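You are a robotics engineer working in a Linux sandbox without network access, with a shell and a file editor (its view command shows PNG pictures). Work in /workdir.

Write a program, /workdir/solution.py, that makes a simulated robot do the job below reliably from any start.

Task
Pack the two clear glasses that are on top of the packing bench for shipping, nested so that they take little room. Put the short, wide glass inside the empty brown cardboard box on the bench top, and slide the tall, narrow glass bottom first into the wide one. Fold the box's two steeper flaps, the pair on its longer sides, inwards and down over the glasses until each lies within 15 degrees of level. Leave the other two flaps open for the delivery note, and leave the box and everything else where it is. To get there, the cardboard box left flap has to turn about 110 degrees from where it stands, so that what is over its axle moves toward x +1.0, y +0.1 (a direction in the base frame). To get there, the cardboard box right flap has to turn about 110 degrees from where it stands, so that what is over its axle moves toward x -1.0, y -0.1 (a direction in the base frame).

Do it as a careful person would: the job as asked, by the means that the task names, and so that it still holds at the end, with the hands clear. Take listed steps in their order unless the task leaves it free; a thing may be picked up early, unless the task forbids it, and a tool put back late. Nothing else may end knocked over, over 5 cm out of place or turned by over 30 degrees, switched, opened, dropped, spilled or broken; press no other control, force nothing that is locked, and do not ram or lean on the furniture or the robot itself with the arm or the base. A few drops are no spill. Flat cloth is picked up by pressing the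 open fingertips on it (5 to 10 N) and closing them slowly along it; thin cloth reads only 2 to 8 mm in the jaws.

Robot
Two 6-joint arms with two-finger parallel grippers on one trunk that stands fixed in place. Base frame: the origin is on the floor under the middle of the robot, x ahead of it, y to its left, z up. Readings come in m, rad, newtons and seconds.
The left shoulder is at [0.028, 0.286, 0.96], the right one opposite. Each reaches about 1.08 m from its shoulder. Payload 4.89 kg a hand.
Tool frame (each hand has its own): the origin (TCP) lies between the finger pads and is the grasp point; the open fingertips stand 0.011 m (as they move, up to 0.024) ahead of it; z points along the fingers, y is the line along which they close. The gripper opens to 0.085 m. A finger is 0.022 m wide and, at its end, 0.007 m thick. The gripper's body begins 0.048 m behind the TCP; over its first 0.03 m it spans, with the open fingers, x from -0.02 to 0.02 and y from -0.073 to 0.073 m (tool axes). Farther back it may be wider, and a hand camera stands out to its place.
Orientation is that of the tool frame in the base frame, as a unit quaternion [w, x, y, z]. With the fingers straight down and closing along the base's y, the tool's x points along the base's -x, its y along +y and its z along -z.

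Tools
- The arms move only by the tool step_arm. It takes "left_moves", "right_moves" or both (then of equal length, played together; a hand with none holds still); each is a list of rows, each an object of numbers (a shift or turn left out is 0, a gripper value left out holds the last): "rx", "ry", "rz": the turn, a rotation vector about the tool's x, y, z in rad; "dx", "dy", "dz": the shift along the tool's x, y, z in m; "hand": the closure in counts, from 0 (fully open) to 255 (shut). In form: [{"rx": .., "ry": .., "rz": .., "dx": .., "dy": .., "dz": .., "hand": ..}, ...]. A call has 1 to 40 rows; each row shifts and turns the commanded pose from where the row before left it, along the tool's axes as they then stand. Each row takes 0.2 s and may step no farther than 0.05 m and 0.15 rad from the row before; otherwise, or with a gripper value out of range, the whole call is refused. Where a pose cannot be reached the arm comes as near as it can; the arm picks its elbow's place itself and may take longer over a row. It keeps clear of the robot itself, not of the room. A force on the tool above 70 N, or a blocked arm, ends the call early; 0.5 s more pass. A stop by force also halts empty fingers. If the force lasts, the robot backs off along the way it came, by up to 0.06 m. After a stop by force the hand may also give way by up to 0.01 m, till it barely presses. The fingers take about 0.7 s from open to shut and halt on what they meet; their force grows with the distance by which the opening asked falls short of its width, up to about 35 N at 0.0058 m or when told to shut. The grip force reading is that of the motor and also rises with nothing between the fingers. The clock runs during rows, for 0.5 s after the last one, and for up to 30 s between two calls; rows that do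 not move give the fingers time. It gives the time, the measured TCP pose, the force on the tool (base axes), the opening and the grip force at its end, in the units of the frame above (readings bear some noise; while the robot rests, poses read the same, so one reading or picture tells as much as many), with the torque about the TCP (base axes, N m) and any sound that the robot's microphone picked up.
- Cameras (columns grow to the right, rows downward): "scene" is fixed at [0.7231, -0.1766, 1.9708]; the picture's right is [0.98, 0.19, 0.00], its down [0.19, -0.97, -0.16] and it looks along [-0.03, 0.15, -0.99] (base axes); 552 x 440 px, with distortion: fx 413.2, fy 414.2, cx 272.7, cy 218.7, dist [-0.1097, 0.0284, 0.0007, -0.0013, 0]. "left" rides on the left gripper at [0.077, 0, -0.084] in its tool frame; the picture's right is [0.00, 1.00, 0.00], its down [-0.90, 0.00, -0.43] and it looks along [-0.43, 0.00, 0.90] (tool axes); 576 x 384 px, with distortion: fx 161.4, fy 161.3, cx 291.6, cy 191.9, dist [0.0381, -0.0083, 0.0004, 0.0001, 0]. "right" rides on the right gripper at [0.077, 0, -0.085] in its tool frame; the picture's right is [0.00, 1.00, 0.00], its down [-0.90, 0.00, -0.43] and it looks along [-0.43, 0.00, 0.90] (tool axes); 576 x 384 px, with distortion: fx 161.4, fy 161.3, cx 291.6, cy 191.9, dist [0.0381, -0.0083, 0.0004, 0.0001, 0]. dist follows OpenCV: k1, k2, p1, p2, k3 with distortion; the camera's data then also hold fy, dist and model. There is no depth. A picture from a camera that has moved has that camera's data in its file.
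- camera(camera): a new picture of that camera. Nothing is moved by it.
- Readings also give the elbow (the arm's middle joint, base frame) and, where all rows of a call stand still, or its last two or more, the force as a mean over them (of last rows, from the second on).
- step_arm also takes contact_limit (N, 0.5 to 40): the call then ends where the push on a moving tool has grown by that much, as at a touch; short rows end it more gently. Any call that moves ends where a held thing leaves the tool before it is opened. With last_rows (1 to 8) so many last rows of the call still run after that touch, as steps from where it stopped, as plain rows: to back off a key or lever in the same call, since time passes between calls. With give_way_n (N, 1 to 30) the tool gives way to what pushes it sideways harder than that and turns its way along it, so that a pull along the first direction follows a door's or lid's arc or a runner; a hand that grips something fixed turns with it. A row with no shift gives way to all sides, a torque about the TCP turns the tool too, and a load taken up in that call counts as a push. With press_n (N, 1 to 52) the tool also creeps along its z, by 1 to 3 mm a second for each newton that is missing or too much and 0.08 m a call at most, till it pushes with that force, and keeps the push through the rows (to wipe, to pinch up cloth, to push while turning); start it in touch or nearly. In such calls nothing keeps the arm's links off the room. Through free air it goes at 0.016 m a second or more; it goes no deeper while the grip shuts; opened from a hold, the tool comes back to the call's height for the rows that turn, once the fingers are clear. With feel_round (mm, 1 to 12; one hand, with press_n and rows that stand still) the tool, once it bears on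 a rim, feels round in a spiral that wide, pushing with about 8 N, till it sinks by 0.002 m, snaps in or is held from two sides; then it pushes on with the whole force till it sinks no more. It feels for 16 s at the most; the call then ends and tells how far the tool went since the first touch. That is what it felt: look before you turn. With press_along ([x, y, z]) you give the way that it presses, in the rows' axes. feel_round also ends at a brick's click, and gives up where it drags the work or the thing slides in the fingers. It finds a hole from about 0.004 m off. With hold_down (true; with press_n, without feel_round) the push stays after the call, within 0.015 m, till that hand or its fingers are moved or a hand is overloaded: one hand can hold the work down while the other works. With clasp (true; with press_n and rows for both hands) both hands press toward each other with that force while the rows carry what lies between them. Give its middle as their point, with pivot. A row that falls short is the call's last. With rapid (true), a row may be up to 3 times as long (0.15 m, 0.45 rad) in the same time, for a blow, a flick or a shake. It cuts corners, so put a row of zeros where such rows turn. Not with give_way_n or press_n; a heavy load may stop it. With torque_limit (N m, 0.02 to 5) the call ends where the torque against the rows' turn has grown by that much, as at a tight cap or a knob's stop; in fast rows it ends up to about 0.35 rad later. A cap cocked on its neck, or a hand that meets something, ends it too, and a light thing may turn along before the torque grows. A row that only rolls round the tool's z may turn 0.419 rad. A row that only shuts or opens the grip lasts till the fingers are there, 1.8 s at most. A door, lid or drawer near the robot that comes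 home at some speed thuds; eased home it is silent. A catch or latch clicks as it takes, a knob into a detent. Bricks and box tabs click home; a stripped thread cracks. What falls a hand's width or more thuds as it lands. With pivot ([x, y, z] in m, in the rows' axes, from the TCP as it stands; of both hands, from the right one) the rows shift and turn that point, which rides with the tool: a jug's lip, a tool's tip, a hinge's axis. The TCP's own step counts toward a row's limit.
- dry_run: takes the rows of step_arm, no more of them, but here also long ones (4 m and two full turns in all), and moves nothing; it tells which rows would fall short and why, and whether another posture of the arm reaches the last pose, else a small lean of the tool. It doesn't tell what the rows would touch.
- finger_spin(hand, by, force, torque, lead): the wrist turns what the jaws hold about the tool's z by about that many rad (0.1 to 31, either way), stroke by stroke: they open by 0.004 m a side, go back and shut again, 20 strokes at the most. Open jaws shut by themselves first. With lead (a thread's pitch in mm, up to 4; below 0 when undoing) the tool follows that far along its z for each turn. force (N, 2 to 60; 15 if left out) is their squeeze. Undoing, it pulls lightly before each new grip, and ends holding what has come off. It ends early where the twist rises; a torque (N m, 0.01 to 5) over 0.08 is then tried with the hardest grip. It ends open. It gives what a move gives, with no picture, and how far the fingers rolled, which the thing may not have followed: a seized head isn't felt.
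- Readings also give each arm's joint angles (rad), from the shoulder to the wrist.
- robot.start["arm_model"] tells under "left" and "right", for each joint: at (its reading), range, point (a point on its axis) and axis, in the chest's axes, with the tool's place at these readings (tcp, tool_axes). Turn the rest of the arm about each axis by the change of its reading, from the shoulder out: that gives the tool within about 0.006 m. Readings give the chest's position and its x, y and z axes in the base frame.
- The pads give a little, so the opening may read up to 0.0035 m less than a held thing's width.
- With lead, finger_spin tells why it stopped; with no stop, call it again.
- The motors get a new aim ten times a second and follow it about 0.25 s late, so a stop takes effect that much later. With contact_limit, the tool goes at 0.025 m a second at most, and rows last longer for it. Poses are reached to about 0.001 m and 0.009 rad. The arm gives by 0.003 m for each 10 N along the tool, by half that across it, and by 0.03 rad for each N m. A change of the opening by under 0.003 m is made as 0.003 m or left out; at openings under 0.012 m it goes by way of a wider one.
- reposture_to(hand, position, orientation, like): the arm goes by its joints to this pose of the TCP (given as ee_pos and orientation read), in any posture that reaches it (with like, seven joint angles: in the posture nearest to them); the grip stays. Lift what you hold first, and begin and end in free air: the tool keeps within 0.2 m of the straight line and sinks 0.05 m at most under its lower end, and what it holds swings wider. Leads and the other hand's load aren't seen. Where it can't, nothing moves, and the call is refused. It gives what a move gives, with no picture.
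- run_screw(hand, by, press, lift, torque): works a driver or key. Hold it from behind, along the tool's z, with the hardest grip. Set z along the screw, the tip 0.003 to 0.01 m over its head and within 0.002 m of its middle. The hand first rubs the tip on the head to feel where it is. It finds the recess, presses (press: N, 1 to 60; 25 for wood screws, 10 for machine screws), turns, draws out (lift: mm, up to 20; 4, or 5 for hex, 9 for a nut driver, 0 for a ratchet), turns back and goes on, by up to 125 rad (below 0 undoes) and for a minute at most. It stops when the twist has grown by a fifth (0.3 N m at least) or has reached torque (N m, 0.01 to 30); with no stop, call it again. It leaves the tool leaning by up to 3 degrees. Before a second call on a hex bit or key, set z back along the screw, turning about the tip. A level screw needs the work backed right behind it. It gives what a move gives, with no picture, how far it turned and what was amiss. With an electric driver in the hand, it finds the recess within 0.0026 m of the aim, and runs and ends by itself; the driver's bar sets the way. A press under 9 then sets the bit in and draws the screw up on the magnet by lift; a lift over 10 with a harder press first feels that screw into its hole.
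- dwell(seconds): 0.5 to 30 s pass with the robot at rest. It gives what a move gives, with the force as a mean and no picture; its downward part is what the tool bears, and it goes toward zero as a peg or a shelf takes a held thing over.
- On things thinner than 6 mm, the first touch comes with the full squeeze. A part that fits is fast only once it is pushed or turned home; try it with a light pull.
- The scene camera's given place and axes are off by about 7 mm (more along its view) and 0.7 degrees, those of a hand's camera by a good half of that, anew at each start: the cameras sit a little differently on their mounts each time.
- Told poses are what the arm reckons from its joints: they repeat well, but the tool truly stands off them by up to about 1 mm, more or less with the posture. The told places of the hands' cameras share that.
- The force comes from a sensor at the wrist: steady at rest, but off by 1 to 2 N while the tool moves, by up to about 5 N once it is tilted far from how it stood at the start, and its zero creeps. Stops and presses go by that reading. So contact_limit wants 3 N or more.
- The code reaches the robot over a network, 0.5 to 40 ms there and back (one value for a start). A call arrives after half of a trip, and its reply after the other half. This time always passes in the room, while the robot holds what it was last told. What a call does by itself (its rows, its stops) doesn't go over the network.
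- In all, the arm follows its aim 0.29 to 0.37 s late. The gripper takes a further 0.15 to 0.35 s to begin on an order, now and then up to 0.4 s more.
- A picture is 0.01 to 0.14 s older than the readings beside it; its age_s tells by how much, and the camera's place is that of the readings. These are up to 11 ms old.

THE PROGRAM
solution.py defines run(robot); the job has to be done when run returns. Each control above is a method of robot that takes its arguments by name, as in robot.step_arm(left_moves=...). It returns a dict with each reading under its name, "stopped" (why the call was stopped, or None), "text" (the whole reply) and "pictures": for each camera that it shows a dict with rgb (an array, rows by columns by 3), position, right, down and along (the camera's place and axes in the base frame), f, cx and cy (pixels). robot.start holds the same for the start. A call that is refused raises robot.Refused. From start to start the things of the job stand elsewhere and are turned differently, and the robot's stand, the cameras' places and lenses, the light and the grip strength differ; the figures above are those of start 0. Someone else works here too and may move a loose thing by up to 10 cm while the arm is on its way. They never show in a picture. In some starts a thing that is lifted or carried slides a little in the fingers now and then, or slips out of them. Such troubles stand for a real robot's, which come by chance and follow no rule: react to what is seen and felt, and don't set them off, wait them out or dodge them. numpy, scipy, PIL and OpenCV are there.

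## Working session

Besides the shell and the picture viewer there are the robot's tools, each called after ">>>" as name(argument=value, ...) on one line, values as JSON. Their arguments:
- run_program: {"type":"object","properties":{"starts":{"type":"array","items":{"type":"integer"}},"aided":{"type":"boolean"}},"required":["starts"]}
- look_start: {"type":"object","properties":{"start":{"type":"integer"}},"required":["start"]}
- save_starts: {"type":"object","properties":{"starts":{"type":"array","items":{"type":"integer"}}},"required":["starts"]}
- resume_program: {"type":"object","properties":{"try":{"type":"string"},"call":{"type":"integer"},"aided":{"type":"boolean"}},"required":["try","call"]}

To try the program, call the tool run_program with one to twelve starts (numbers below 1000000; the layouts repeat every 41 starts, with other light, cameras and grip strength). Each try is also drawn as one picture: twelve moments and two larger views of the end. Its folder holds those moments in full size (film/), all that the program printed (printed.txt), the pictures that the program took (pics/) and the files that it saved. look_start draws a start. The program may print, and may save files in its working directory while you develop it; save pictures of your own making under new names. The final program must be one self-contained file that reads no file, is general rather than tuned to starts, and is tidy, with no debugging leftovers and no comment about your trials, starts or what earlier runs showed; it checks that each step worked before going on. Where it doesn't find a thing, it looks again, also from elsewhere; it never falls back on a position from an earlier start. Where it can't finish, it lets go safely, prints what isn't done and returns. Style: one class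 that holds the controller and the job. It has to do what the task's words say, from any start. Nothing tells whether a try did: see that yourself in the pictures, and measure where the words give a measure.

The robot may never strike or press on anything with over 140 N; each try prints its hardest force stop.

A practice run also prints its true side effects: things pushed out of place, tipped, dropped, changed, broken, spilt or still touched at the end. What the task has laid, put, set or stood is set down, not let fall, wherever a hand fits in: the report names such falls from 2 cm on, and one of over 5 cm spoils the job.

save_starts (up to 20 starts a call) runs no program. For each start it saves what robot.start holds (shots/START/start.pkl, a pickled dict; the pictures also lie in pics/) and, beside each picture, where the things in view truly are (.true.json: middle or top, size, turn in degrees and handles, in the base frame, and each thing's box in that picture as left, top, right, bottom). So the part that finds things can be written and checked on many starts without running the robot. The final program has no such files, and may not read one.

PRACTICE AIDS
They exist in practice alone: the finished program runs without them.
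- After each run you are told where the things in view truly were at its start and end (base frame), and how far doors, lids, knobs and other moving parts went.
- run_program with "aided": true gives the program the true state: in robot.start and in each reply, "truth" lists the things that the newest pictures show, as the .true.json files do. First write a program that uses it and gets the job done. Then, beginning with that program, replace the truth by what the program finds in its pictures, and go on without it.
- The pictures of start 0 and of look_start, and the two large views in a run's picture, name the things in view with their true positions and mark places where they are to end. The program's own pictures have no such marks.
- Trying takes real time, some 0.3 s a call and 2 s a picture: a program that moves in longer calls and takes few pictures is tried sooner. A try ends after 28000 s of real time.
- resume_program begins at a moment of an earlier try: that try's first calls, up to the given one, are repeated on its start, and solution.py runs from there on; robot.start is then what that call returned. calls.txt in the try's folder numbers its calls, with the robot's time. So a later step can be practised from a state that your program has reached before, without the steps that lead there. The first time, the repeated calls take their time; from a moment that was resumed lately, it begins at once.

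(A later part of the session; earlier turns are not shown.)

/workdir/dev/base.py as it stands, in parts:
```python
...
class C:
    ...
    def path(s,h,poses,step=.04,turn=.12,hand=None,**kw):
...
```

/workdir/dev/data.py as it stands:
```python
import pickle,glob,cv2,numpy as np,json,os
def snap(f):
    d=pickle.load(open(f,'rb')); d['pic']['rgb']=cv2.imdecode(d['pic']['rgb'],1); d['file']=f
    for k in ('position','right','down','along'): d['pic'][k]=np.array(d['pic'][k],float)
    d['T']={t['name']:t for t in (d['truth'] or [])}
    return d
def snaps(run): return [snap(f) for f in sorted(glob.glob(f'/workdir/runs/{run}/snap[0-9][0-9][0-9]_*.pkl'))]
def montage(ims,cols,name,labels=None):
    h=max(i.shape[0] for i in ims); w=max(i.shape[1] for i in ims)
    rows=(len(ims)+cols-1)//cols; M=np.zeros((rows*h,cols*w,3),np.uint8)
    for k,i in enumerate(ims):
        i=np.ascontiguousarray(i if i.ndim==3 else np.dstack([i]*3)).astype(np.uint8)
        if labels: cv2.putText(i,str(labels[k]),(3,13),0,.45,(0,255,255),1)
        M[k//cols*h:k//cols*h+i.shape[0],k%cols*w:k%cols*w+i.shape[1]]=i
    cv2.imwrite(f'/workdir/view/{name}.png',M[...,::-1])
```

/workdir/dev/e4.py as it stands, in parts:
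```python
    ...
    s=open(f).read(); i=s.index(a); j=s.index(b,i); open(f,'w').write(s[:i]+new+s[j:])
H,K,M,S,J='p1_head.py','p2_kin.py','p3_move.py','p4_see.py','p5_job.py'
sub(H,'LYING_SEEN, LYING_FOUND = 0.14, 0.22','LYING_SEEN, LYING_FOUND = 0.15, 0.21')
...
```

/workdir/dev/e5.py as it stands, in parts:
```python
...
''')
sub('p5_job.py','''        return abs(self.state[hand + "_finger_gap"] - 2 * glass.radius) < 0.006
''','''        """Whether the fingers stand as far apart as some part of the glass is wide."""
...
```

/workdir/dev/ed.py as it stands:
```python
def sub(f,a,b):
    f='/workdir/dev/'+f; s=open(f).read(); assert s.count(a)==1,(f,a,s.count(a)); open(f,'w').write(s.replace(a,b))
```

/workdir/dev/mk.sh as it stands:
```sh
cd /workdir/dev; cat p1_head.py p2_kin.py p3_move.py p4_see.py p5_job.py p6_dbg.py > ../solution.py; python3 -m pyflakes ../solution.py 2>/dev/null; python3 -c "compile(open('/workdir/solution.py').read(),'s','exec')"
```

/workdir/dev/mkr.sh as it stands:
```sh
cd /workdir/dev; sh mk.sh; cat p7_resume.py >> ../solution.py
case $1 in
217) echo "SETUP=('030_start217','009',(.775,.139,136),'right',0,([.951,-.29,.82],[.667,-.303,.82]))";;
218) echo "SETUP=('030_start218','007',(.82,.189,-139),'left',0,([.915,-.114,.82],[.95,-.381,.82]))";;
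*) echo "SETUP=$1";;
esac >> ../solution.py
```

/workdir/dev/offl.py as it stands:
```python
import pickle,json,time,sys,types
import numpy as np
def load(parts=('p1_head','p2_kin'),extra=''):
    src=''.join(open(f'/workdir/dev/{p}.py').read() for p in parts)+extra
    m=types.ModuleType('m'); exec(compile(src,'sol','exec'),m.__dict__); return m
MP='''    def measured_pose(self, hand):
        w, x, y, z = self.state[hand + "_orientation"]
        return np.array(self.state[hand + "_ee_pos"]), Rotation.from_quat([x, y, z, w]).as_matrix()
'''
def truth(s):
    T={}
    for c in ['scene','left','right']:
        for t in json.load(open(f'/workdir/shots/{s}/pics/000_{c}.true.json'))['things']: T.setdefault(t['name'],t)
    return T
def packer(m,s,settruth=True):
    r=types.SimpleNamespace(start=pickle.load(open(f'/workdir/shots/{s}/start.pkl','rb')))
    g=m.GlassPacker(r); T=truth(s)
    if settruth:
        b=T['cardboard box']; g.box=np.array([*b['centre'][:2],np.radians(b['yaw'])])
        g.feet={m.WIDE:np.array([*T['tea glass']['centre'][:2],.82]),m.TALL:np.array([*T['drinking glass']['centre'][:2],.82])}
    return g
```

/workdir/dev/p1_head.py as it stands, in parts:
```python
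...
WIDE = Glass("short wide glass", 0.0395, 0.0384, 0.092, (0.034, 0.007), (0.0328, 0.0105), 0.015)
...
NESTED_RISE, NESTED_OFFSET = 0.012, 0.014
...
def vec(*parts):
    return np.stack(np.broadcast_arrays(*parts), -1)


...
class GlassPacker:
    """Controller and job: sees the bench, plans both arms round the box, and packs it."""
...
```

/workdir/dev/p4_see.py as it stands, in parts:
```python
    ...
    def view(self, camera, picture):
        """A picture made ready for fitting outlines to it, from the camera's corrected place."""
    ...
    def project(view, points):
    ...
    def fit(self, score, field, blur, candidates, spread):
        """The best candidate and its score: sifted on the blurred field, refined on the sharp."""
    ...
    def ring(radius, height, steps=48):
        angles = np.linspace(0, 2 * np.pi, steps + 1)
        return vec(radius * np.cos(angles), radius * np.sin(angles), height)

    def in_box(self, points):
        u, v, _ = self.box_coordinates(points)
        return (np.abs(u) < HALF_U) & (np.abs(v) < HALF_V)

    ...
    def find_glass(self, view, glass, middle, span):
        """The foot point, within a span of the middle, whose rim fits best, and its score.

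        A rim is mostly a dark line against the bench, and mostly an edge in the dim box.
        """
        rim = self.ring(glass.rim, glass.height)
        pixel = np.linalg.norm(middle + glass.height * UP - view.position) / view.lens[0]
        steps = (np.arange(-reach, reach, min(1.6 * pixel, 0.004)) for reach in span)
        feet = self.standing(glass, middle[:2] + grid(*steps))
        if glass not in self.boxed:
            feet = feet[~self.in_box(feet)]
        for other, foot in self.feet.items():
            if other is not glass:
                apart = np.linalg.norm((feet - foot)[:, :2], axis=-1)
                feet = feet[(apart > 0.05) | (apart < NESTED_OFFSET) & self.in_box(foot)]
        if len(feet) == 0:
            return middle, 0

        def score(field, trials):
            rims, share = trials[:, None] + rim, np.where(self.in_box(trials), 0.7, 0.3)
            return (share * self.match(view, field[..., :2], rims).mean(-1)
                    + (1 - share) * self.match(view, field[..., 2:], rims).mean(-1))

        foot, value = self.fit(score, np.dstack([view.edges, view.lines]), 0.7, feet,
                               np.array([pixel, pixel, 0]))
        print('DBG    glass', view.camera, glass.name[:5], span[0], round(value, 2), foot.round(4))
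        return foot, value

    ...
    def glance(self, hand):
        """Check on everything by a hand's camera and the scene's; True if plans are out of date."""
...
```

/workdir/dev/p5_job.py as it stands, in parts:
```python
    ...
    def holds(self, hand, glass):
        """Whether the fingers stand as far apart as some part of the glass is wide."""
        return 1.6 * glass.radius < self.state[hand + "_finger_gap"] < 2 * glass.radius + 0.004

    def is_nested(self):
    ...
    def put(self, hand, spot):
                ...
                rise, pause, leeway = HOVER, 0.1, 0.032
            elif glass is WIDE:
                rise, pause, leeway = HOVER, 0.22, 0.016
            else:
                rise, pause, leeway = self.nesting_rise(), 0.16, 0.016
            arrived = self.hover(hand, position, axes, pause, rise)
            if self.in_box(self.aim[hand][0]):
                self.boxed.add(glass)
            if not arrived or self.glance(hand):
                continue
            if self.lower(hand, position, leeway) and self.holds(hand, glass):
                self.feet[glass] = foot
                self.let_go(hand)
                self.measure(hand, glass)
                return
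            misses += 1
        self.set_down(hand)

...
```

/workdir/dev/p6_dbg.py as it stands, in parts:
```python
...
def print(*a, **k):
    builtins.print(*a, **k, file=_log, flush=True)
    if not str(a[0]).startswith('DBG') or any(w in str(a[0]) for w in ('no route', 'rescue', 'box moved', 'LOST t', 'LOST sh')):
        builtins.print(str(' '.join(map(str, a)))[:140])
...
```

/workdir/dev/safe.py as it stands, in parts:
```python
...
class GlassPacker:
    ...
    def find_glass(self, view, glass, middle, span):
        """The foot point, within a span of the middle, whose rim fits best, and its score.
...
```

>>> resume_program(try="030_start218", call=41, aided=true)

```text
start 218: the program ran to its end; ended at 438 s after 158 calls; force stops 0; side effects: none; picture: runs/039_start218/film.png
truly, at the start (base frame, m): tea glass middle [0.915, -0.114, 0.866], turned 138.0 degrees; cardboard box middle [0.82, 0.189, 0.906], turned -139.0 degrees; drinking glass middle [0.95, -0.381, 0.879], turned 151.0 degrees; cardboard box left flap middle [0.916, 0.273, 1.048], turned to 25.0 degrees (shut -90.0, open 60.0); cardboard box right flap middle [0.724, 0.105, 1.048], turned to 25.0 degrees (shut -90.0, open 60.0)
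truly, at the end (base frame, m): cardboard box middle [0.84, 0.211, 0.906], turned -130.0 degrees; cardboard box left flap middle [0.866, 0.242, 0.995], turned to -87.9 degrees (shut -90.0, open 60.0); cardboard box right flap middle [0.814, 0.179, 0.993], turned to -90.0 degrees (shut -90.0, open 60.0)
truly, parts that move: cardboard box left flap turns from -90 (shut) to 60 (open) degrees: 25 at the start, -87.9 to 25.3 on the way, -87.9 at the end; cardboard box right flap turns from -90 (shut) to 60 (open) degrees: 25 at the start, -90 to 26.2 on the way, -90 at the end; cardboard box back flap turns from -90 (shut) to 60 (open) degrees: 60 at the start, 60 to 60 on the way, 60 at the end; cardboard box front flap turns from -90 (shut) to 60 (open) degrees: 60 at the start, 60 to 60 on the way, 60 at the end; bag sealer arm turns from 36 (shut) to 0 (open) degrees: 36 at the start, 36 to 36 on the way, 36 at the end; label printer start button slides from 0 (shut) to 3 (open) mm: -0 at the start, -0 to -0 on the way, -0 at the end; hire remotes drawer slides from 0 (shut) to 312 (open) mm: 0 at the start, 0 to 0 on the way, 0 at the end
DBG box moved [0.82       0.189      0.71558499] [0.83990616 0.20950849 0.86479791]
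DBG rescue left 2.44 0.0 0.0137
DBG rescue: lay down [ 0.72  -0.25   0.131] 0.0326 22
DBG rescue right -0.96 0.0 0.0243
Done: the glasses are nested in the box and both steep flaps lie level.
```

```bash
cd /workdir; grep "took\|touch at\|rescue\|LOST" runs/039_start218/log.txt; sh dev/mkr.sh 217; tail -2 solution.py
```

```text
DBG LOST short wide glass [ 0.70561767 -0.08244822  1.05610462]
DBG LOST sight short wide glass
DBG rescue left 2.44 0.0 0.0137
DBG   look 11 left rescue<recover
DBG  took 0.074 [ 0.     -0.0003  0.0001]
DBG rescue: lay down [ 0.72  -0.25   0.131] 0.0326 22
DBG rescue right -0.96 0.0 0.0243
DBG   look 18 right rescue<recover
DBG  took 0.0788 [ 0.     -0.0001 -0.0001]
DBG  touch at 0.003166233869798196
DBG  took 0.0788 [-0.0002 -0.0001 -0.0002]
DBG  touch at 0.0005854525865153226
DBG  took 0.062 [ 0.0001 -0.0002 -0.    ]
DBG  touch at 0.0014479586532708533
DBG  took 0.062 [ 0.     -0.0003  0.0002]
DBG  touch at 0.0004666016667979056
    g.run()
SETUP=('030_start217','009',(.775,.139,136),'right',0,([.951,-.29,.82],[.667,-.303,.82]))
```

View /workdir/runs/039_start218/film.png

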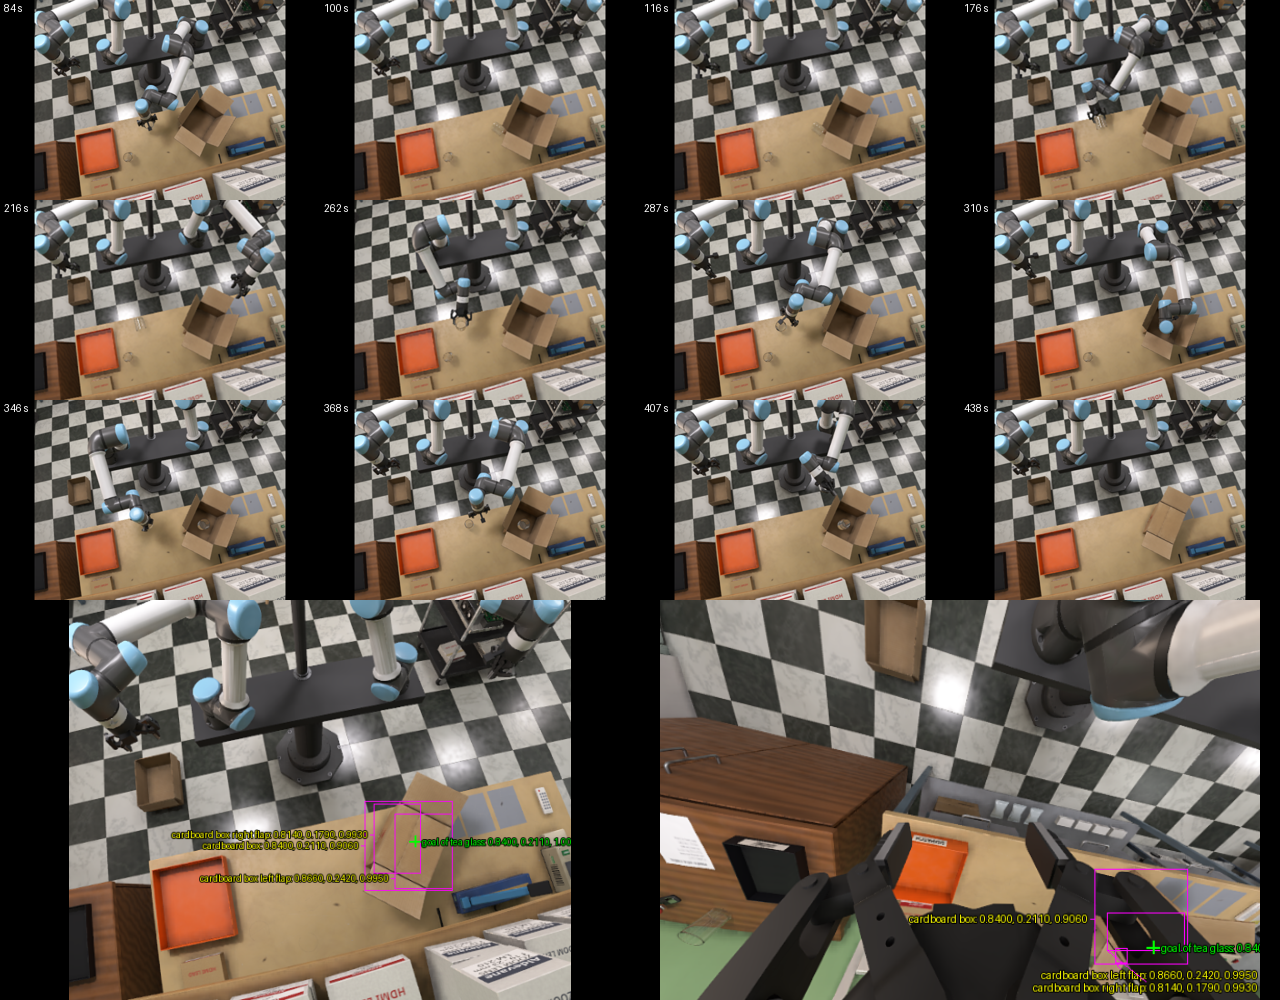

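>>> resume_program(try="030_start217", call=18, aided=true)

```text
start 217: the program ran to its end; ended at 485 s after 168 calls; force stops 0; side effects: glass tipped; picture: runs/040_start217/film.png
truly, at the start (base frame, m): tea glass middle [0.951, -0.29, 0.866], turned 85.0 degrees; cardboard box middle [0.775, 0.139, 0.906], turned 136.0 degrees; drinking glass middle [0.667, -0.303, 0.879], turned -69.0 degrees; cardboard box left flap middle [0.867, 0.051, 1.048], turned to 25.0 degrees (shut -90.0, open 60.0); cardboard box right flap middle [0.683, 0.227, 1.048], turned to 25.0 degrees (shut -90.0, open 60.0); cardboard box back flap middle [0.655, 0.013, 1.027], turned to 60.0 degrees (shut -90.0, open 60.0)
truly, at the end (base frame, m): cardboard box middle [0.775, 0.139, 0.906], turned 136.0 degrees; drinking glass middle [0.742, -0.231, 0.852], turned -45.0 degrees; cardboard box left flap middle [0.805, 0.111, 0.995], turned to -87.4 degrees (shut -90.0, open 60.0); cardboard box right flap middle [0.745, 0.167, 0.993], turned to -89.7 degrees (shut -90.0, open 60.0)
truly, parts that move: cardboard box left flap turns from -90 (shut) to 60 (open) degrees: 25 at the start, -87.4 to 25.1 on the way, -87.4 at the end; cardboard box right flap turns from -90 (shut) to 60 (open) degrees: 25 at the start, -89.7 to 25 on the way, -89.7 at the end; cardboard box back flap turns from -90 (shut) to 60 (open) degrees: 60 at the start, 60 to 60 on the way, 60 at the end; cardboard box front flap turns from -90 (shut) to 60 (open) degrees: 60 at the start, 60 to 60 on the way, 60 at the end; hire remotes drawer slides from 0 (shut) to 312 (open) mm: 0 at the start, 0 to 0 on the way, 0 at the end; bag sealer arm turns from 36 (shut) to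 0 (open) degrees: 36 at the start, 36 to 36 on the way, 36 at the end; brackets drawer slides from 0 (shut) to 312 (open) mm: 0 at the start, 0 to 0 on the way, 0 at the end
DBG rescue right -0.96 0.48 0.0204
DBG rescue right 1.57 0.12 0.013
DBG rescue: lay down [ 0.9  -0.25 -1.44] 0.0348 35
DBG rescue right -0.96 0.0 0.0243
DBG LOST touch -0.018010019499960617
Done: the glasses are nested in the box and both steep flaps lie level.
```

```bash
cd /workdir; grep -v "send\|   box " runs/040_start217/log.txt | sed -n '18,200p' | cut -c1-150
```

```text
DBG  route right clear [124.   70.4  70.4]
DBG   look 7 right tour<locate_glasses
DBG    glass right short 0.28 0.3 [ 0.6412 -0.5649  0.82  ]
DBG  route right clear [ 70.5  70.5 102.6]
DBG   look 8 right tour<locate_glasses
DBG    glass right short 0.28 0.42 [ 0.9296 -0.2586  0.82  ]
DBG  route right clear [102.4 102.4 115. ]
DBG  route left clear [115.2  82.6  88.8]
DBG   look 9 left tour<locate_glasses
DBG    glass left short 0.28 0.4 [ 0.9296 -0.2596  0.82  ]
DBG  route left clear [ 88.8  60.3 107.8]
DBG   look 10 left tour<locate_glasses
DBG    glass left short 0.28 0.33 [ 0.7649 -0.3285  0.82  ]
DBG  route left clear [108.1 108.1 176.9]
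DBG   look 11 left tour<locate_glasses
DBG    glass left short 0.28 0.35 [1.0643 0.5438 0.82  ]
DBG    lying 7 0.3 [ 0.9689 -0.3587  5.096 ]
DBG rescue right -0.96 0.48 0.0204
DBG  route left clear [176.9 115.  115. ]
DBG  route right clear [114.9  35.   35. ]
DBG   look 12 right rescue<recover
DBG    lying 8 0.38 [ 0.9683 -0.3579  5.1301]
DBG  took 0.0851 [-0.0156 -0.007   0.0345]
DBG  route right clear [ 35.  35. 115.]
DBG   look 13 scene tour<locate_glasses
DBG    glass scene short 0.28 0.3 [1.1034 0.486  0.82  ]
DBG  route right clear [114.6 114.6 124.2]
DBG   look 14 right tour<locate_glasses
DBG    glass right short 0.28 0.33 [ 0.7614 -0.2894  0.82  ]
DBG  route right clear [124.2  70.7  70.7]
DBG   look 15 right tour<locate_glasses
DBG    glass right short 0.28 0.31 [ 0.6412 -0.5675  0.82  ]
DBG  route right clear [ 70.8  70.8 102.6]
DBG   look 16 right tour<locate_glasses
DBG    glass right short 0.28 0.35 [ 0.9285 -0.2582  0.82  ]
DBG  route right clear [102.8 102.8 115. ]
DBG  route left clear [115.   76.9  89. ]
DBG   look 17 left tour<locate_glasses
DBG    glass left short 0.28 0.41 [ 0.9282 -0.2608  0.82  ]
DBG  route left clear [ 88.9  54.5 107.9]
DBG   look 18 left tour<locate_glasses
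DBG    glass left short 0.28 0.34 [ 0.8614 -0.3253  0.82  ]
DBG  route left clear [108.3 108.3 176.7]
DBG   look 19 left tour<locate_glasses
DBG    glass left short 0.28 0.36 [1.0662 0.5437 0.82  ]
DBG    lying 7 0.3 [ 0.9686 -0.359   5.0831]
DBG rescue right 1.57 0.12 0.013
DBG  route left clear [176.7 115.  115. ]
DBG  route right clear [115.1  35.   35. ]
DBG   look 20 right rescue<recover
DBG    lying 8 0.45 [ 0.9667 -0.3565  5.1287]
DBG  took 0.0748 [0.     0.0002 0.0001]
DBG rescue: lay down [ 0.9  -0.25 -1.44] 0.0348 35
DBG  route right clear [35. 35. 35.]
DBG  route right clear [ 35.  35. 115.]
DBG   look 21 scene tour<locate_glasses
DBG    glass scene short 0.28 0.3 [1.1023 0.4853 0.82  ]
DBG  route right clear [114.9 114.9 124.4]
DBG   look 22 right tour<locate_glasses
DBG    glass right short 0.28 0.35 [ 0.759  -0.2888  0.82  ]
DBG  route right clear [124.1  70.7  70.7]
DBG   look 23 right tour<locate_glasses
DBG    glass right short 0.28 0.31 [ 0.6424 -0.5664  0.82  ]
DBG  route right clear [ 70.8  70.8 102.5]
DBG   look 24 right tour<locate_glasses
DBG    glass right short 0.28 0.31 [0.6097 0.3606 0.82  ]
DBG  route right clear [102.5 102.5 115. ]
DBG  route left clear [114.8  73.9  88.9]
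DBG   look 25 left tour<locate_glasses
DBG    glass left short 0.28 0.3 [1.1257 0.5321 0.82  ]
DBG  route left clear [ 89.   65.6 107.7]
DBG   look 26 left tour<locate_glasses
DBG    glass left short 0.28 0.33 [ 0.7631 -0.3261  0.82  ]
DBG  route left clear [107.6 107.6 176.7]
DBG   look 27 left tour<locate_glasses
DBG    glass left short 0.28 0.36 [1.0646 0.5437 0.82  ]
DBG    lying 7 0.29 [ 0.9008 -0.2571  4.8083]
DBG rescue right -0.96 0.0 0.0243
DBG  route left clear [176.6 115.  115. ]
DBG  route right clear [115.2  35.   35. ]
DBG   look 28 right rescue<recover
DBG    lying 8 0.37 [ 0.9016 -0.2529  4.8531]
DBG  took 0.0772 [ 0.0001 -0.0002  0.0003]
DBG  relay spot [ 0.9  -0.28  0.82] [0.0258]
DBG  route right clear [35.   8.2 35. ]
DBG   look 29 right glance<travel
DBG   look 30 scene glance<travel
DBG    glass scene tall  0.02 0.85 [ 0.6625 -0.3054  0.82  ]
DBG   look 31 right glance<put
DBG   look 32 scene glance<put
DBG    glass scene tall  0.02 0.86 [ 0.6624 -0.3053  0.82  ]
DBG  touch at 0.004066233869798097
DBG   look 33 right measure<put
DBG    glass right short 0.02 0.36 [ 0.8994 -0.28    0.82  ]
DBG   look 34 right measure<put
DBG    glass right short 0.02 0.59 [ 0.8999 -0.2792  0.82  ]
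DBG transfer short wide glass right tilt 5.0 value 0.0228 pick 0.036 relay None
DBG  route right clear [47.6 18.  18. ]
DBG   look 35 right glance<travel
DBG   look 36 scene glance<travel
DBG    glass scene tall  0.02 0.86 [ 0.6624 -0.3053  0.82  ]
DBG    glass right short 0.02 0.59 [ 0.9    -0.2792  0.82  ]
DBG   look 37 right measure<pack
DBG    glass right short 0.02 0.83 [ 0.8996 -0.2788  0.82  ]
DBG  took 0.0777 [-0.0001  0.0001 -0.    ]
DBG   look 38 right take<pack
DBG    held 0.59 [0.5 0.  1.6] False
DBG  destination 0.0228 [-0.008 -0.016 -0.167]
DBG  route right clear [35.  28.9 28.9]
DBG   look 39 right glance<travel
DBG   look 40 scene glance<travel
DBG    glass right tall  0.02 0.15 [ 0.6779 -0.2802  0.82  ]
DBG    glass scene tall  0.02 0.85 [ 0.6624 -0.3053  0.82  ]
DBG    held 0.64 [ 0.8 -0.   1.9] 0.01
DBG   look 41 right glance<put
DBG   look 42 scene glance<put
DBG    glass scene tall  0.02 0.85 [ 0.6624 -0.3053  0.82  ]
DBG    held 0.53 [0.9 3.8 0. ] 0.27
DBG slid short wide glass [ 0.4  3.8 -1.6]
DBG  destination 0.0232 [-0.    -0.017 -0.167]
DBG  route right clear [28.1 28.1 35. ]
DBG   look 43 right glance<travel
DBG   look 44 scene glance<travel
DBG    glass scene tall  0.02 0.85 [ 0.6625 -0.3053  0.82  ]
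DBG    held 0.54 [0.6 0.1 1.4] 0.0
DBG   look 45 right glance<put
DBG   look 46 scene glance<put
DBG    glass scene tall  0.02 0.85 [ 0.6624 -0.3053  0.82  ]
DBG    held 0.58 [0.3 0.1 2. ] 0.0
DBG  touch at 0.005225910262426914
DBG   look 47 right measure<put
DBG    glass right short 0.02 0.6 [0.7584 0.1272 0.826 ]
DBG transfer tall narrow glass right tilt 15.0 value 0.025 pick 0.0369 relay None
DBG  route right clear [26.7 26.3 26.3]
DBG   look 48 right glance<travel
DBG   look 49 scene glance<travel
DBG    glass right tall  0.02 0.86 [ 0.6682 -0.3025  0.82  ]
DBG   look 50 right measure<pack
DBG    glass right tall  0.02 0.88 [ 0.6673 -0.3029  0.82  ]
DBG  took 0.0627 [-0.0001 -0.      0.0002]
DBG   look 51 right take<pack
DBG    held 0.69 [-1.2  1.7  0.9] False
DBG  destination 0.025 [-0.003 -0.019 -0.155]
DBG  route right clear [35. 17. 17.]
DBG   look 52 right glance<travel
DBG   look 53 scene glance<travel
DBG    glass right short 0.02 0.64 [0.7578 0.1274 0.826 ]
DBG    held -0.01 [10.7  7.  -5.2] 0.18
DBG   look 54 right glance<put
DBG   look 55 scene glance<put
DBG    held 0.16 [11.8 21.7  4.5] 0.32
DBG  touch at -0.018010019499960617
DBG LOST touch -0.018010019499960617
DBG LOST tall narrow glass [0.75855536 0.12697452 0.93583321]
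DBG   look 56 right measure<note_slip
DBG    glass right tall  0.02 0.51 [0.7586 0.1349 0.838 ]
DBG fold -1 right {'right': np.float64(0.0279), 'left': np.float64(0.03)}
DBG  route right clear [58.6 13.2 13.2]
DBG   look 57 right glance<travel
DBG   look 58 scene glance<travel
DBG   look 59 right fold<run
DBG   look 60 scene fold<run
DBG flaps {-1: np.float64(-87.0), 1: np.float64(25.0)}
DBG fold 1 right {'right': np.float64(0.0272), 'left': np.float64(0.0136)}
DBG  route right clear [49.9 13.3 13.3]
DBG   look 61 right glance<travel
DBG   look 62 scene glance<travel
DBG   look 63 right fold<run
DBG   look 64 scene fold<run
DBG flaps {-1: np.float64(-87.0), 1: np.float64(-86.0)}
DBG  route right clear [ 48.5  45.5 115. ]
Done: the glasses are nested in the box and both steep flaps lie level.
```

View /workdir/runs/040_start217/film.png

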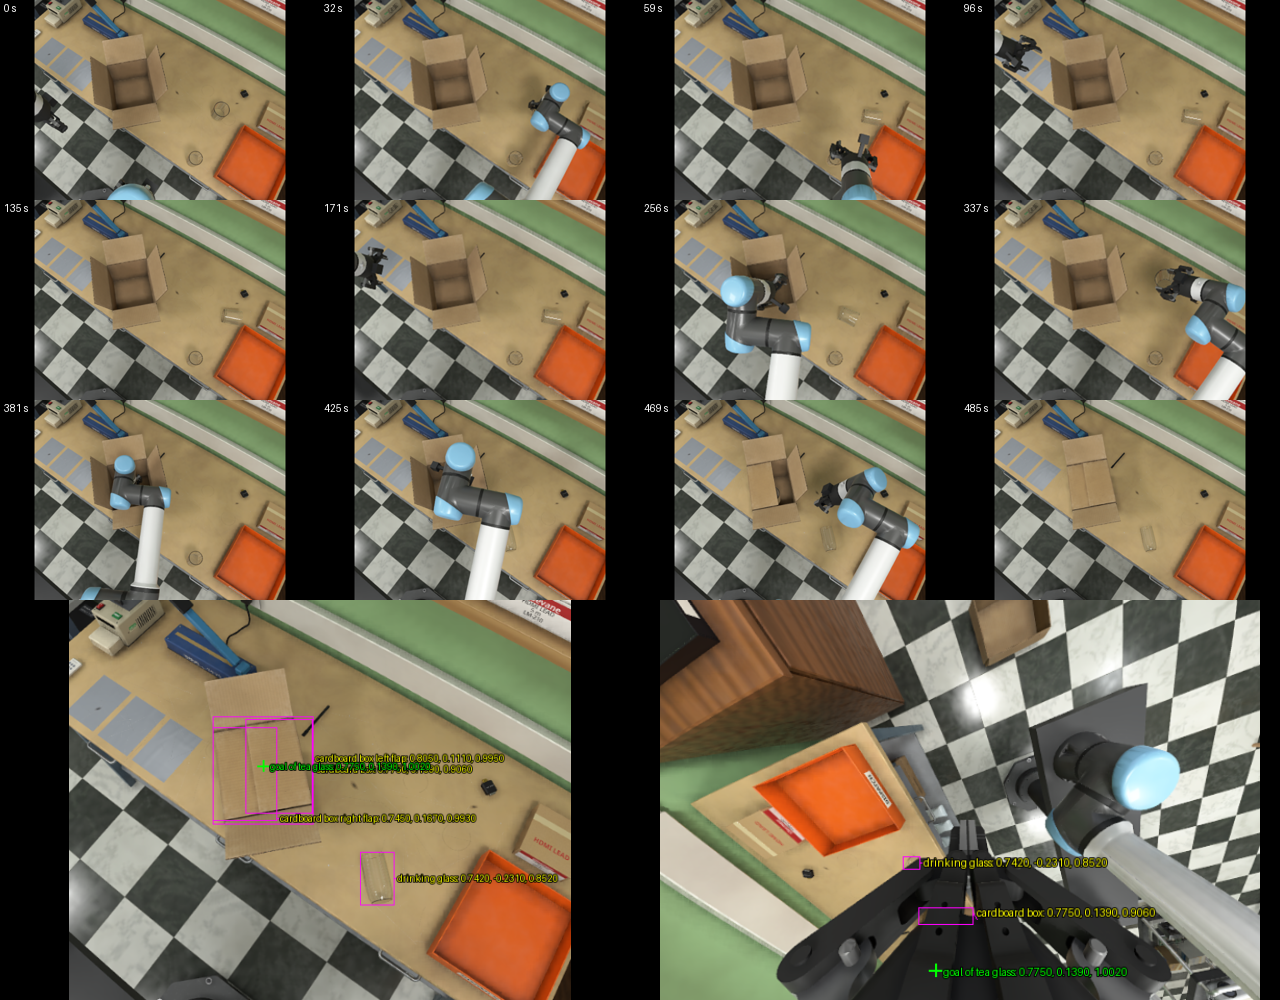

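```bash
cd /workdir; sed -n '/look 51 right/,/fold -1/p' runs/040_start217/log.txt | grep -v "   box " | cut -c1-260; cd dev; python3 - <<'EOF'
from data import *
S=snaps('040_start217')
ims=[s for s in S if any(f'snap{k:03d}' in s['file'] for k in (47,51,52,56))]
montage([s['pic']['rgb'] for s in ims],2,'m',[s['file'][-20:] for s in ims])
EOF
```

```text
DBG   look 51 right take<pack
DBG    held 0.69 [-1.2  1.7  0.9] False
DBG   send right 6 t 420.2 [-0.1  0.2  0.7] [2.6 0.4 2.4] [0.4, 0.0, 0.2] 0.0524 stopped in row 6 (right hand): the held thing left the tool; the commanded pose is now the measured one []
DBG  destination 0.025 [-0.003 -0.019 -0.155]
DBG  route right clear [35. 17. 17.]
DBG   send right 19 t 425.0 [ 0.9  0.3 -0.5] [ 2.6 -1.7  0.5] [0.0, -0.3, -0.3] 0.0  []
DBG   look 52 right glance<travel
DBG   look 53 scene glance<travel
DBG    glass right short 0.02 0.64 [0.7578 0.1274 0.826 ]
DBG    held -0.01 [10.7  7.  -5.2] 0.18
DBG   send right 8 t 427.7 [ 0.4 -0.2 -0. ] [1.2 0.4 1.6] [0.2, -0.7, 0.2] 0.0  []
DBG   look 54 right glance<put
DBG   look 55 scene glance<put
DBG    held 0.16 [11.8 21.7  4.5] 0.32
DBG   send right 18 t 432.3 [ 0.9 -1.   0.5] [0.8 0.5 2.7] [0.1, -0.8, 0.2] 0.0  []
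DBG   send right 18 t 436.5 [ 0.9 -0.9 -0. ] [ 2.4  1.8 -0.5] [0.5, -0.1, 0.1] 0.0  []
DBG  touch at -0.018010019499960617
DBG LOST touch -0.018010019499960617
DBG   send right 13 t 439.8 [ 0.5 -0.9 -0.5] [0.2 0.  2.2] [0.3, -0.3, -0.6] 0.0  []
DBG LOST tall narrow glass [0.75855536 0.12697452 0.93583321]
DBG   send right 5 t 441.4 [ 0.5 -0.5 -1.6] [0.1 0.  1.8] [0.3, -0.7, 0.4] 0.0  []
DBG   look 56 right measure<note_slip
DBG    glass right tall  0.02 0.51 [0.7586 0.1349 0.838 ]
DBG fold -1 right {'right': np.float64(0.0279), 'left': np.float64(0.03)}
```

View /workdir/view/m.png

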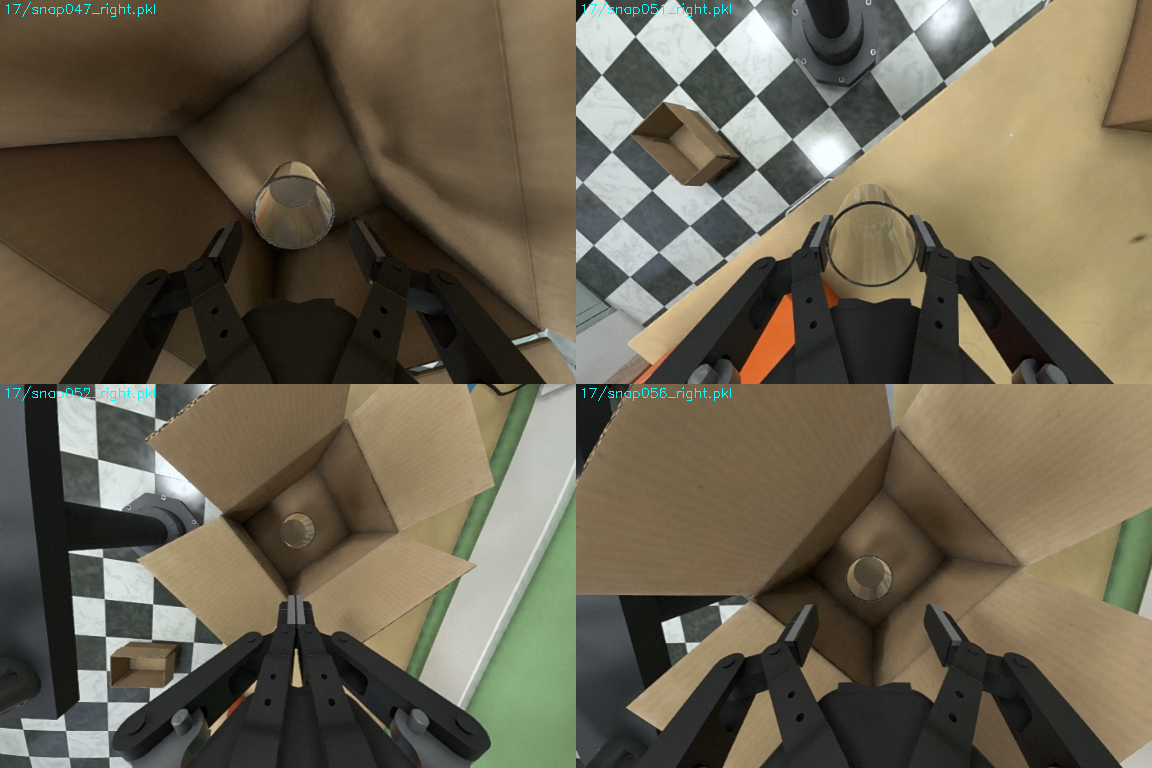

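```bash
cd /workdir/dev; cat > e6.py <<'EOF'
from ed import sub
sub('p5_job.py','''        """Whether the fingers stand as far apart as some part of the glass is wide."""
        return 1.6 * glass.radius < self.state[hand + "_finger_gap"] < 2 * glass.radius + 0.004
''','''        """Whether the fingers, once at rest, stand as far apart as a part of the glass is wide."""
        self.state = self.robot.dwell(seconds=0.5)
        return 1.6 * glass.radius < self.state[hand + "_finger_gap"] < 2 * glass.radius + 0.004
''')
sub('p5_job.py','''            if not arrived or self.glance(hand):
                continue
''','''            if not arrived or self.glance(hand) or not self.holds(hand, glass):
                continue
''')
sub('p4_see.py','''        for other, foot in self.feet.items():
            if other is not glass:
                apart = np.linalg.norm((feet - foot)[:, :2], axis=-1)
                feet = feet[(apart > 0.05) | (apart < NESTED_OFFSET) & self.in_box(foot)]
''','''        contours = np.dstack([view.edges, view.lines])
        for other, foot in self.feet.items():
            if other is glass:
                continue
            apart = np.linalg.norm((feet - foot)[:, :2], axis=-1)
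            feet = feet[(apart > 0.05) | (apart < NESTED_OFFSET) & self.in_box(foot)]
            if self.in_box(foot):  # the other's rim must not pass for that of a nested glass
                taken = vec(*self.project(view, foot + self.ring(other.rim, other.height)))
                cv2.polylines(contours, [taken.round().astype(np.int32)], True, 0,
                              int(np.clip(BLANK / pixel, 1, 9)))
''')
sub('p4_see.py','''        foot, value = self.fit(score, np.dstack([view.edges, view.lines]), 0.7, feet,
                               np.array([pixel, pixel, 0]))
''','''        foot, value = self.fit(score, contours, 0.7, feet, np.array([pixel, pixel, 0]))
''')
EOF
python3 e6.py; sed -n 1,40p ld2.py | head -50; cat chd.py; ls -d ../runs/*/ | while read d; do ls $d | grep -q "snap001" && echo -n "$(basename $d) "; done
```

```text
from lyd import *
def cases():
    C=[]
    for r in sorted(glob.glob('/workdir/runs/034_*'),key=lambda r:int(r.split('start')[1]))+['/workdir/runs/032_start217','/workdir/runs/033_start218']:
        S=snaps(os.path.basename(r))
        k=[i for i,s in enumerate(S) if 'note_slip' in s['tag']]
        if not k: continue
        k0=k[-1]
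        while k0-1 in k: k0-=1
        V=S[k0:]; t=None
        for s in V:
            for name in ('tea glass','drinking glass'):
                x=s['T'].get(name)
                if x and x.get('tilt',0)>60 and x['centre'][2]>.8: t=x
        if t is None: continue
        first=[s for s in S[:k0] if 'locate_glasses' in s['tag'] and s['name']=='scene']
        C.append(dict(run=os.path.basename(r),V=V,name=t['name'],pose=np.r_[t['centre'][:2],np.radians(t['yaw']+90)],first=first[0] if first else None))
    for c in C:
        if c['run'].split('start')[1] in ('4','6','8','217','218'): c['pose'][2]+=np.pi
    return C
if __name__=='__main__':
    m=load(('p1_head','p2_kin','p3_move','p4_see'))
    ims=[];labs=[]
    for c in cases():
        print(c['run'],c['name'],c['pose'].round(3),''.join(s['name'][0]+s['tag'][0]+' ' for s in c['V']),[s['T'].get(c['name'],{}).get('centre') for s in c['V'][:3]])
        best=None
        for s in c['V']:
            if s['name']=='scene': continue
            g,v=setup(m,s); P=np.r_[c['pose'][:2],.856]
            if g.visible(v,P[None],g.placed(g.box,g.boards()))[0]:
                d=np.linalg.norm(P-v.position)
                if best is None or d<best[0]: best=(d,s,g,v)
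        d,s,g,v=best; x,y=g.project(v,P); x,y=int(x),int(y); im=s['pic']['rgb'].copy()
        a,b=g.project(v,P+.085*np.array([np.cos(c['pose'][2]),np.sin(c['pose'][2]),0])); cv2.circle(im,(int(a),int(b)),3,(255,0,0),-1)
        R=int(161*.11/d); im=cv2.copyMakeBorder(im,R,R,R,R,0)[y:y+2*R,x:x+2*R]
        ims.append(cv2.resize(im,(250,250),interpolation=cv2.INTER_CUBIC)); labs.append(c['run'][4:]+f' {d:.2f}')
    montage(ims,4,'m',labs)
import sys
from data import *
ims=[];labs=[]
for r in sorted(glob.glob('/workdir/runs/'+sys.argv[1]+'_*'),key=lambda r:int(r.split('start')[1])):
    S=[s for s in snaps(os.path.basename(r)) if s['tag'].startswith('measure') and s['name']!='scene']
    if not S: continue
    s=S[-1]; c=s['pic']['rgb'][110:330,170:410].astype(float); c=np.clip(c*(112/max(c.mean(),1)),0,255).astype(np.uint8)
    ims.append(cv2.resize(c,None,fx=1.2,fy=1.2,interpolation=cv2.INTER_CUBIC)); labs.append(r.split('start')[1])
    print(labs[-1],[(s['T'][n]['centre'],s['T'][n].get('tilt')) for n in ('tea glass','drinking glass') if n in s['T']])
montage(ims,4,'m',labs)
004_start3 004_start4 005_start1 005_start10 005_start11 005_start12 005_start13 005_start14 005_start15 005_start2 005_start5 005_start6 005_start8 005_start9 006_start16 006_start17 006_start18 006_start19 006_start41 006_start44 006_start45 006_start48 006_start50 006_start52 006_start56 006_start60 007_start42 007_start43 007_start47 007_start49 008_start1 008_start3 009_start0 009_start12 009_start15 009_start17 009_start2 009_start5 009_start7 009_start9 013_start2 013_start44 014_start46 014_start48 014_start50 014_start53 014_start57 014_start59 015_start0 015_start17 016_start42 016_start44 016_start45 016_start47 016_start51 016_start54 017_start100 017_start101 017_start86 017_start88 017_start90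 017_start92 017_start93 017_start95 017_start96 017_start98 021_start20 021_start21 021_start22 021_start23 021_start24 021_start25 021_start26 021_start27 021_start28 021_start29 022_start12 022_start21 022_start25 022_start3 022_start46 022_start62 023_start100 023_start21 023_start52 023_start56 023_start60 023_start61 023_start67 023_start70 023_start85 023_start89 025_start35 031_start217 032_start217 033_start218 034_start1 034_start10 034_start11 034_start12 034_start2 034_start3 034_start4 034_start5 034_start6 034_start7 034_start8 034_start9 035_start11 035_start12 035_start13 035_start14 035_start2 035_start3 035_start5 035_start8 036_start0 036_start17 036_start217 036_start218 036_start236 037_start217 038_start218 039_start218 040_start217 
```

```bash
cd /workdir/dev; cat lyd.py; cat > r12.py <<'EOF'
"""nested-vs-alone: tall score with the wide rim blanked"""
from data import *
from offl import *
import sys
m=load(('p1_head','p2_kin','p3_move','p4_see')); m.print=lambda *a,**k:None
def setup(s):
    st=dict(s['state']); g=m.GlassPacker(types.SimpleNamespace(start=st)); e=s['est']
    g.aim=s['aim']; g.box=e['box']; g.flaps=dict(e['flaps']); g.mount=dict(e['mount']); g.scene_shift=e['shift']
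    g.feet={G:e['feet'][G.name] for G in m.GLASSES if G.name in e['feet']}; g.calibrate=lambda v:None; g.boxed=set(m.GLASSES)
    return g,g.view(s['name'],s['pic'])
R={True:[],False:[]}
for r in sorted(glob.glob('/workdir/runs/0[1-4]*_*')):
    if int(os.path.basename(r)[:3])<14: continue
    for s in snaps(os.path.basename(r)):
        if s['name']=='scene' or not s['tag'].startswith('measure') or 'est' not in s or s['est']['box'] is None: continue
        F=s['est']['feet']
        if m.WIDE.name not in F: continue
        g,v=setup(s)
        if not g.in_box(g.feet[m.WIDE]) or not g.in_box(g.aim[s['name']][0]): continue
        nested=m.TALL in g.feet and bool(g.in_box(g.feet[m.TALL])) and not ('040_' in r)
        g.feet.pop(m.TALL,None); known=g.feet[m.WIDE]+[0,0,.012]
        if not nested and 'note_slip' not in s['tag']:
            f,sc=g.find_glass(v,m.WIDE,g.feet[m.WIDE],(.02,.02))
            if sc<.4: continue
            g.feet[m.WIDE]=f
        out=[]
        for b in (1e-9,.003,.004,.005,.006):
            m.BLANK=b
            if b<1e-6:
                real=cv2.polylines; m.cv2=types.SimpleNamespace(**{**cv2.__dict__,'polylines':lambda *a:None})
            else: m.cv2=cv2
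            out.append(g.find_glass(v,m.TALL,known,(.02,.02))[1])
        R[nested].append((os.path.basename(r),s['file'][-17:],s['tag'],np.round(out,2)))
for k,L in R.items():
    A=np.array([x[3] for x in L]); print('nested' if k else 'alone',len(A)); print(np.percentile(A,[0,5,25,50,75,95,100],axis=0).round(2).T)
    for x in sorted(L,key=lambda x:x[3][2]*(1 if k else -1))[:7]: print('   ',*x)
EOF
python3 r12.py
```

```text
from data import *
from offl import load
import re,types
def dataset():
    D=[]
    for r in sorted(glob.glob('/workdir/runs/01[34]_*')):
        heads=[]
        for l in open(r+'/log.txt'):
            m=re.match(r'DBG laid (\d+) (\w+ glass) \[(.*?)\]',l)
            if m: heads.append((int(m[1]),float(m[3].split(',')[2])))
        if not heads:
            n=0
            for l in open(r+'/log.txt'):
                m=re.match(r'DBG   look (\d+)',l)
                if m: n=int(m[1])
                m=re.match(r'laid \[(.*?)\]',l)
                if m: heads.append((n,float(m[1].split()[2])))
        S=snaps(os.path.basename(r))
        for n,h in heads:
            for k in (n-1,n,n+1,n+2):
                if k>len(S): continue
                s=S[k-1]
                for name in ('tea glass','drinking glass'):
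                    t=s['T'].get(name)
                    if t and t['centre'][2]<(.862 if name[0]=='t' else .855) and s['held'] is None:
                        y=np.radians(t['yaw']+90); y+=np.pi*(np.cos(y-h)<0)
                        if abs(np.sin(y-h))>.3: y=h
                        D.append(dict(s=s,name=name,pose=np.r_[t['centre'][:2],y],kind=['after','scene','pause','hover'][k-n+1],run=os.path.basename(r),k=k))
    return D
def setup(m,s):
    g=m.GlassPacker.__new__(m.GlassPacker)
    g.state=s['state']; g.aim=s['aim']; e=s['est']; g.box=e['box']; g.flaps=dict(e['flaps']); g.mount=dict(e['mount']); g.scene_shift=e['shift']
    g.feet={x:e['feet'][x.name] for x in m.GLASSES if x.name in e['feet']}; g.random=np.random.default_rng(0); g.held=None; g.held_pose=None; g.measured=set()
    g.calibrate=lambda v:None
    return g,g.view(s['name'],s['pic'])
if __name__=='__main__':
    D=dataset(); print(len(D)); 
    m=load(('p1_head','p2_kin','p3_move','p4_see'))
    ims=[]
    for d in D:
        if d['kind']!='scene': continue
        g,v=setup(m,d['s']); x,y=g.project(v,np.r_[d['pose'][:2],.852]); x,y=int(x),int(y)
        im=cv2.copyMakeBorder(d['s']['pic']['rgb'],40,40,40,40,0)[y:y+80,x:x+80]
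        ims.append(cv2.resize(im,None,fx=2.4,fy=2.4,interpolation=cv2.INTER_CUBIC))
    montage(ims,7,'m')
nested 51
[[0.52 0.55 0.62 0.66 0.7  0.79 0.85]
 [0.43 0.48 0.55 0.57 0.6  0.64 0.68]
 [0.43 0.48 0.55 0.57 0.6  0.64 0.68]
 [0.31 0.44 0.51 0.53 0.56 0.6  0.65]
 [0.31 0.42 0.5  0.53 0.56 0.6  0.65]]
    021_start23 /snap030_left.pkl measure<put [0.79 0.43 0.43 0.31 0.31]
    015_start17 /snap040_left.pkl measure<put [0.52 0.45 0.45 0.42 0.42]
    035_start14 snap064_right.pkl measure<put [0.52 0.48 0.48 0.47 0.45]
    039_start218 /snap055_left.pkl measure<put [0.56 0.48 0.48 0.45 0.41]
    017_start88 snap023_right.pkl measure<put [0.55 0.49 0.49 0.46 0.46]
    021_start25 snap025_right.pkl measure<put [0.54 0.51 0.51 0.5  0.48]
    021_start29 snap023_right.pkl measure<note_slip [0.7  0.62 0.51 0.34 0.34]
alone 57
[[0.07 0.12 0.33 0.4  0.51 0.64 0.72]
 [0.04 0.11 0.21 0.28 0.4  0.5  0.63]
 [0.03 0.08 0.17 0.22 0.25 0.39 0.47]
 [0.03 0.08 0.14 0.2  0.23 0.26 0.3 ]
 [0.03 0.08 0.13 0.19 0.21 0.23 0.27]]
    040_start217 snap056_right.pkl measure<note_slip [0.51 0.47 0.47 0.23 0.22]
    023_start52 snap014_right.pkl measure<put [0.64 0.63 0.44 0.24 0.24]
    036_start0 /snap023_left.pkl measure<put [0.5  0.5  0.41 0.26 0.16]
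    017_start101 snap012_right.pkl measure<put [0.66 0.51 0.39 0.3  0.17]
    015_start0 /snap023_left.pkl measure<put [0.41 0.41 0.38 0.17 0.16]
    023_start60 snap023_right.pkl measure<put [0.72 0.59 0.37 0.27 0.27]
    021_start29 snap012_right.pkl measure<put [0.4  0.4  0.35 0.23 0.21]
```

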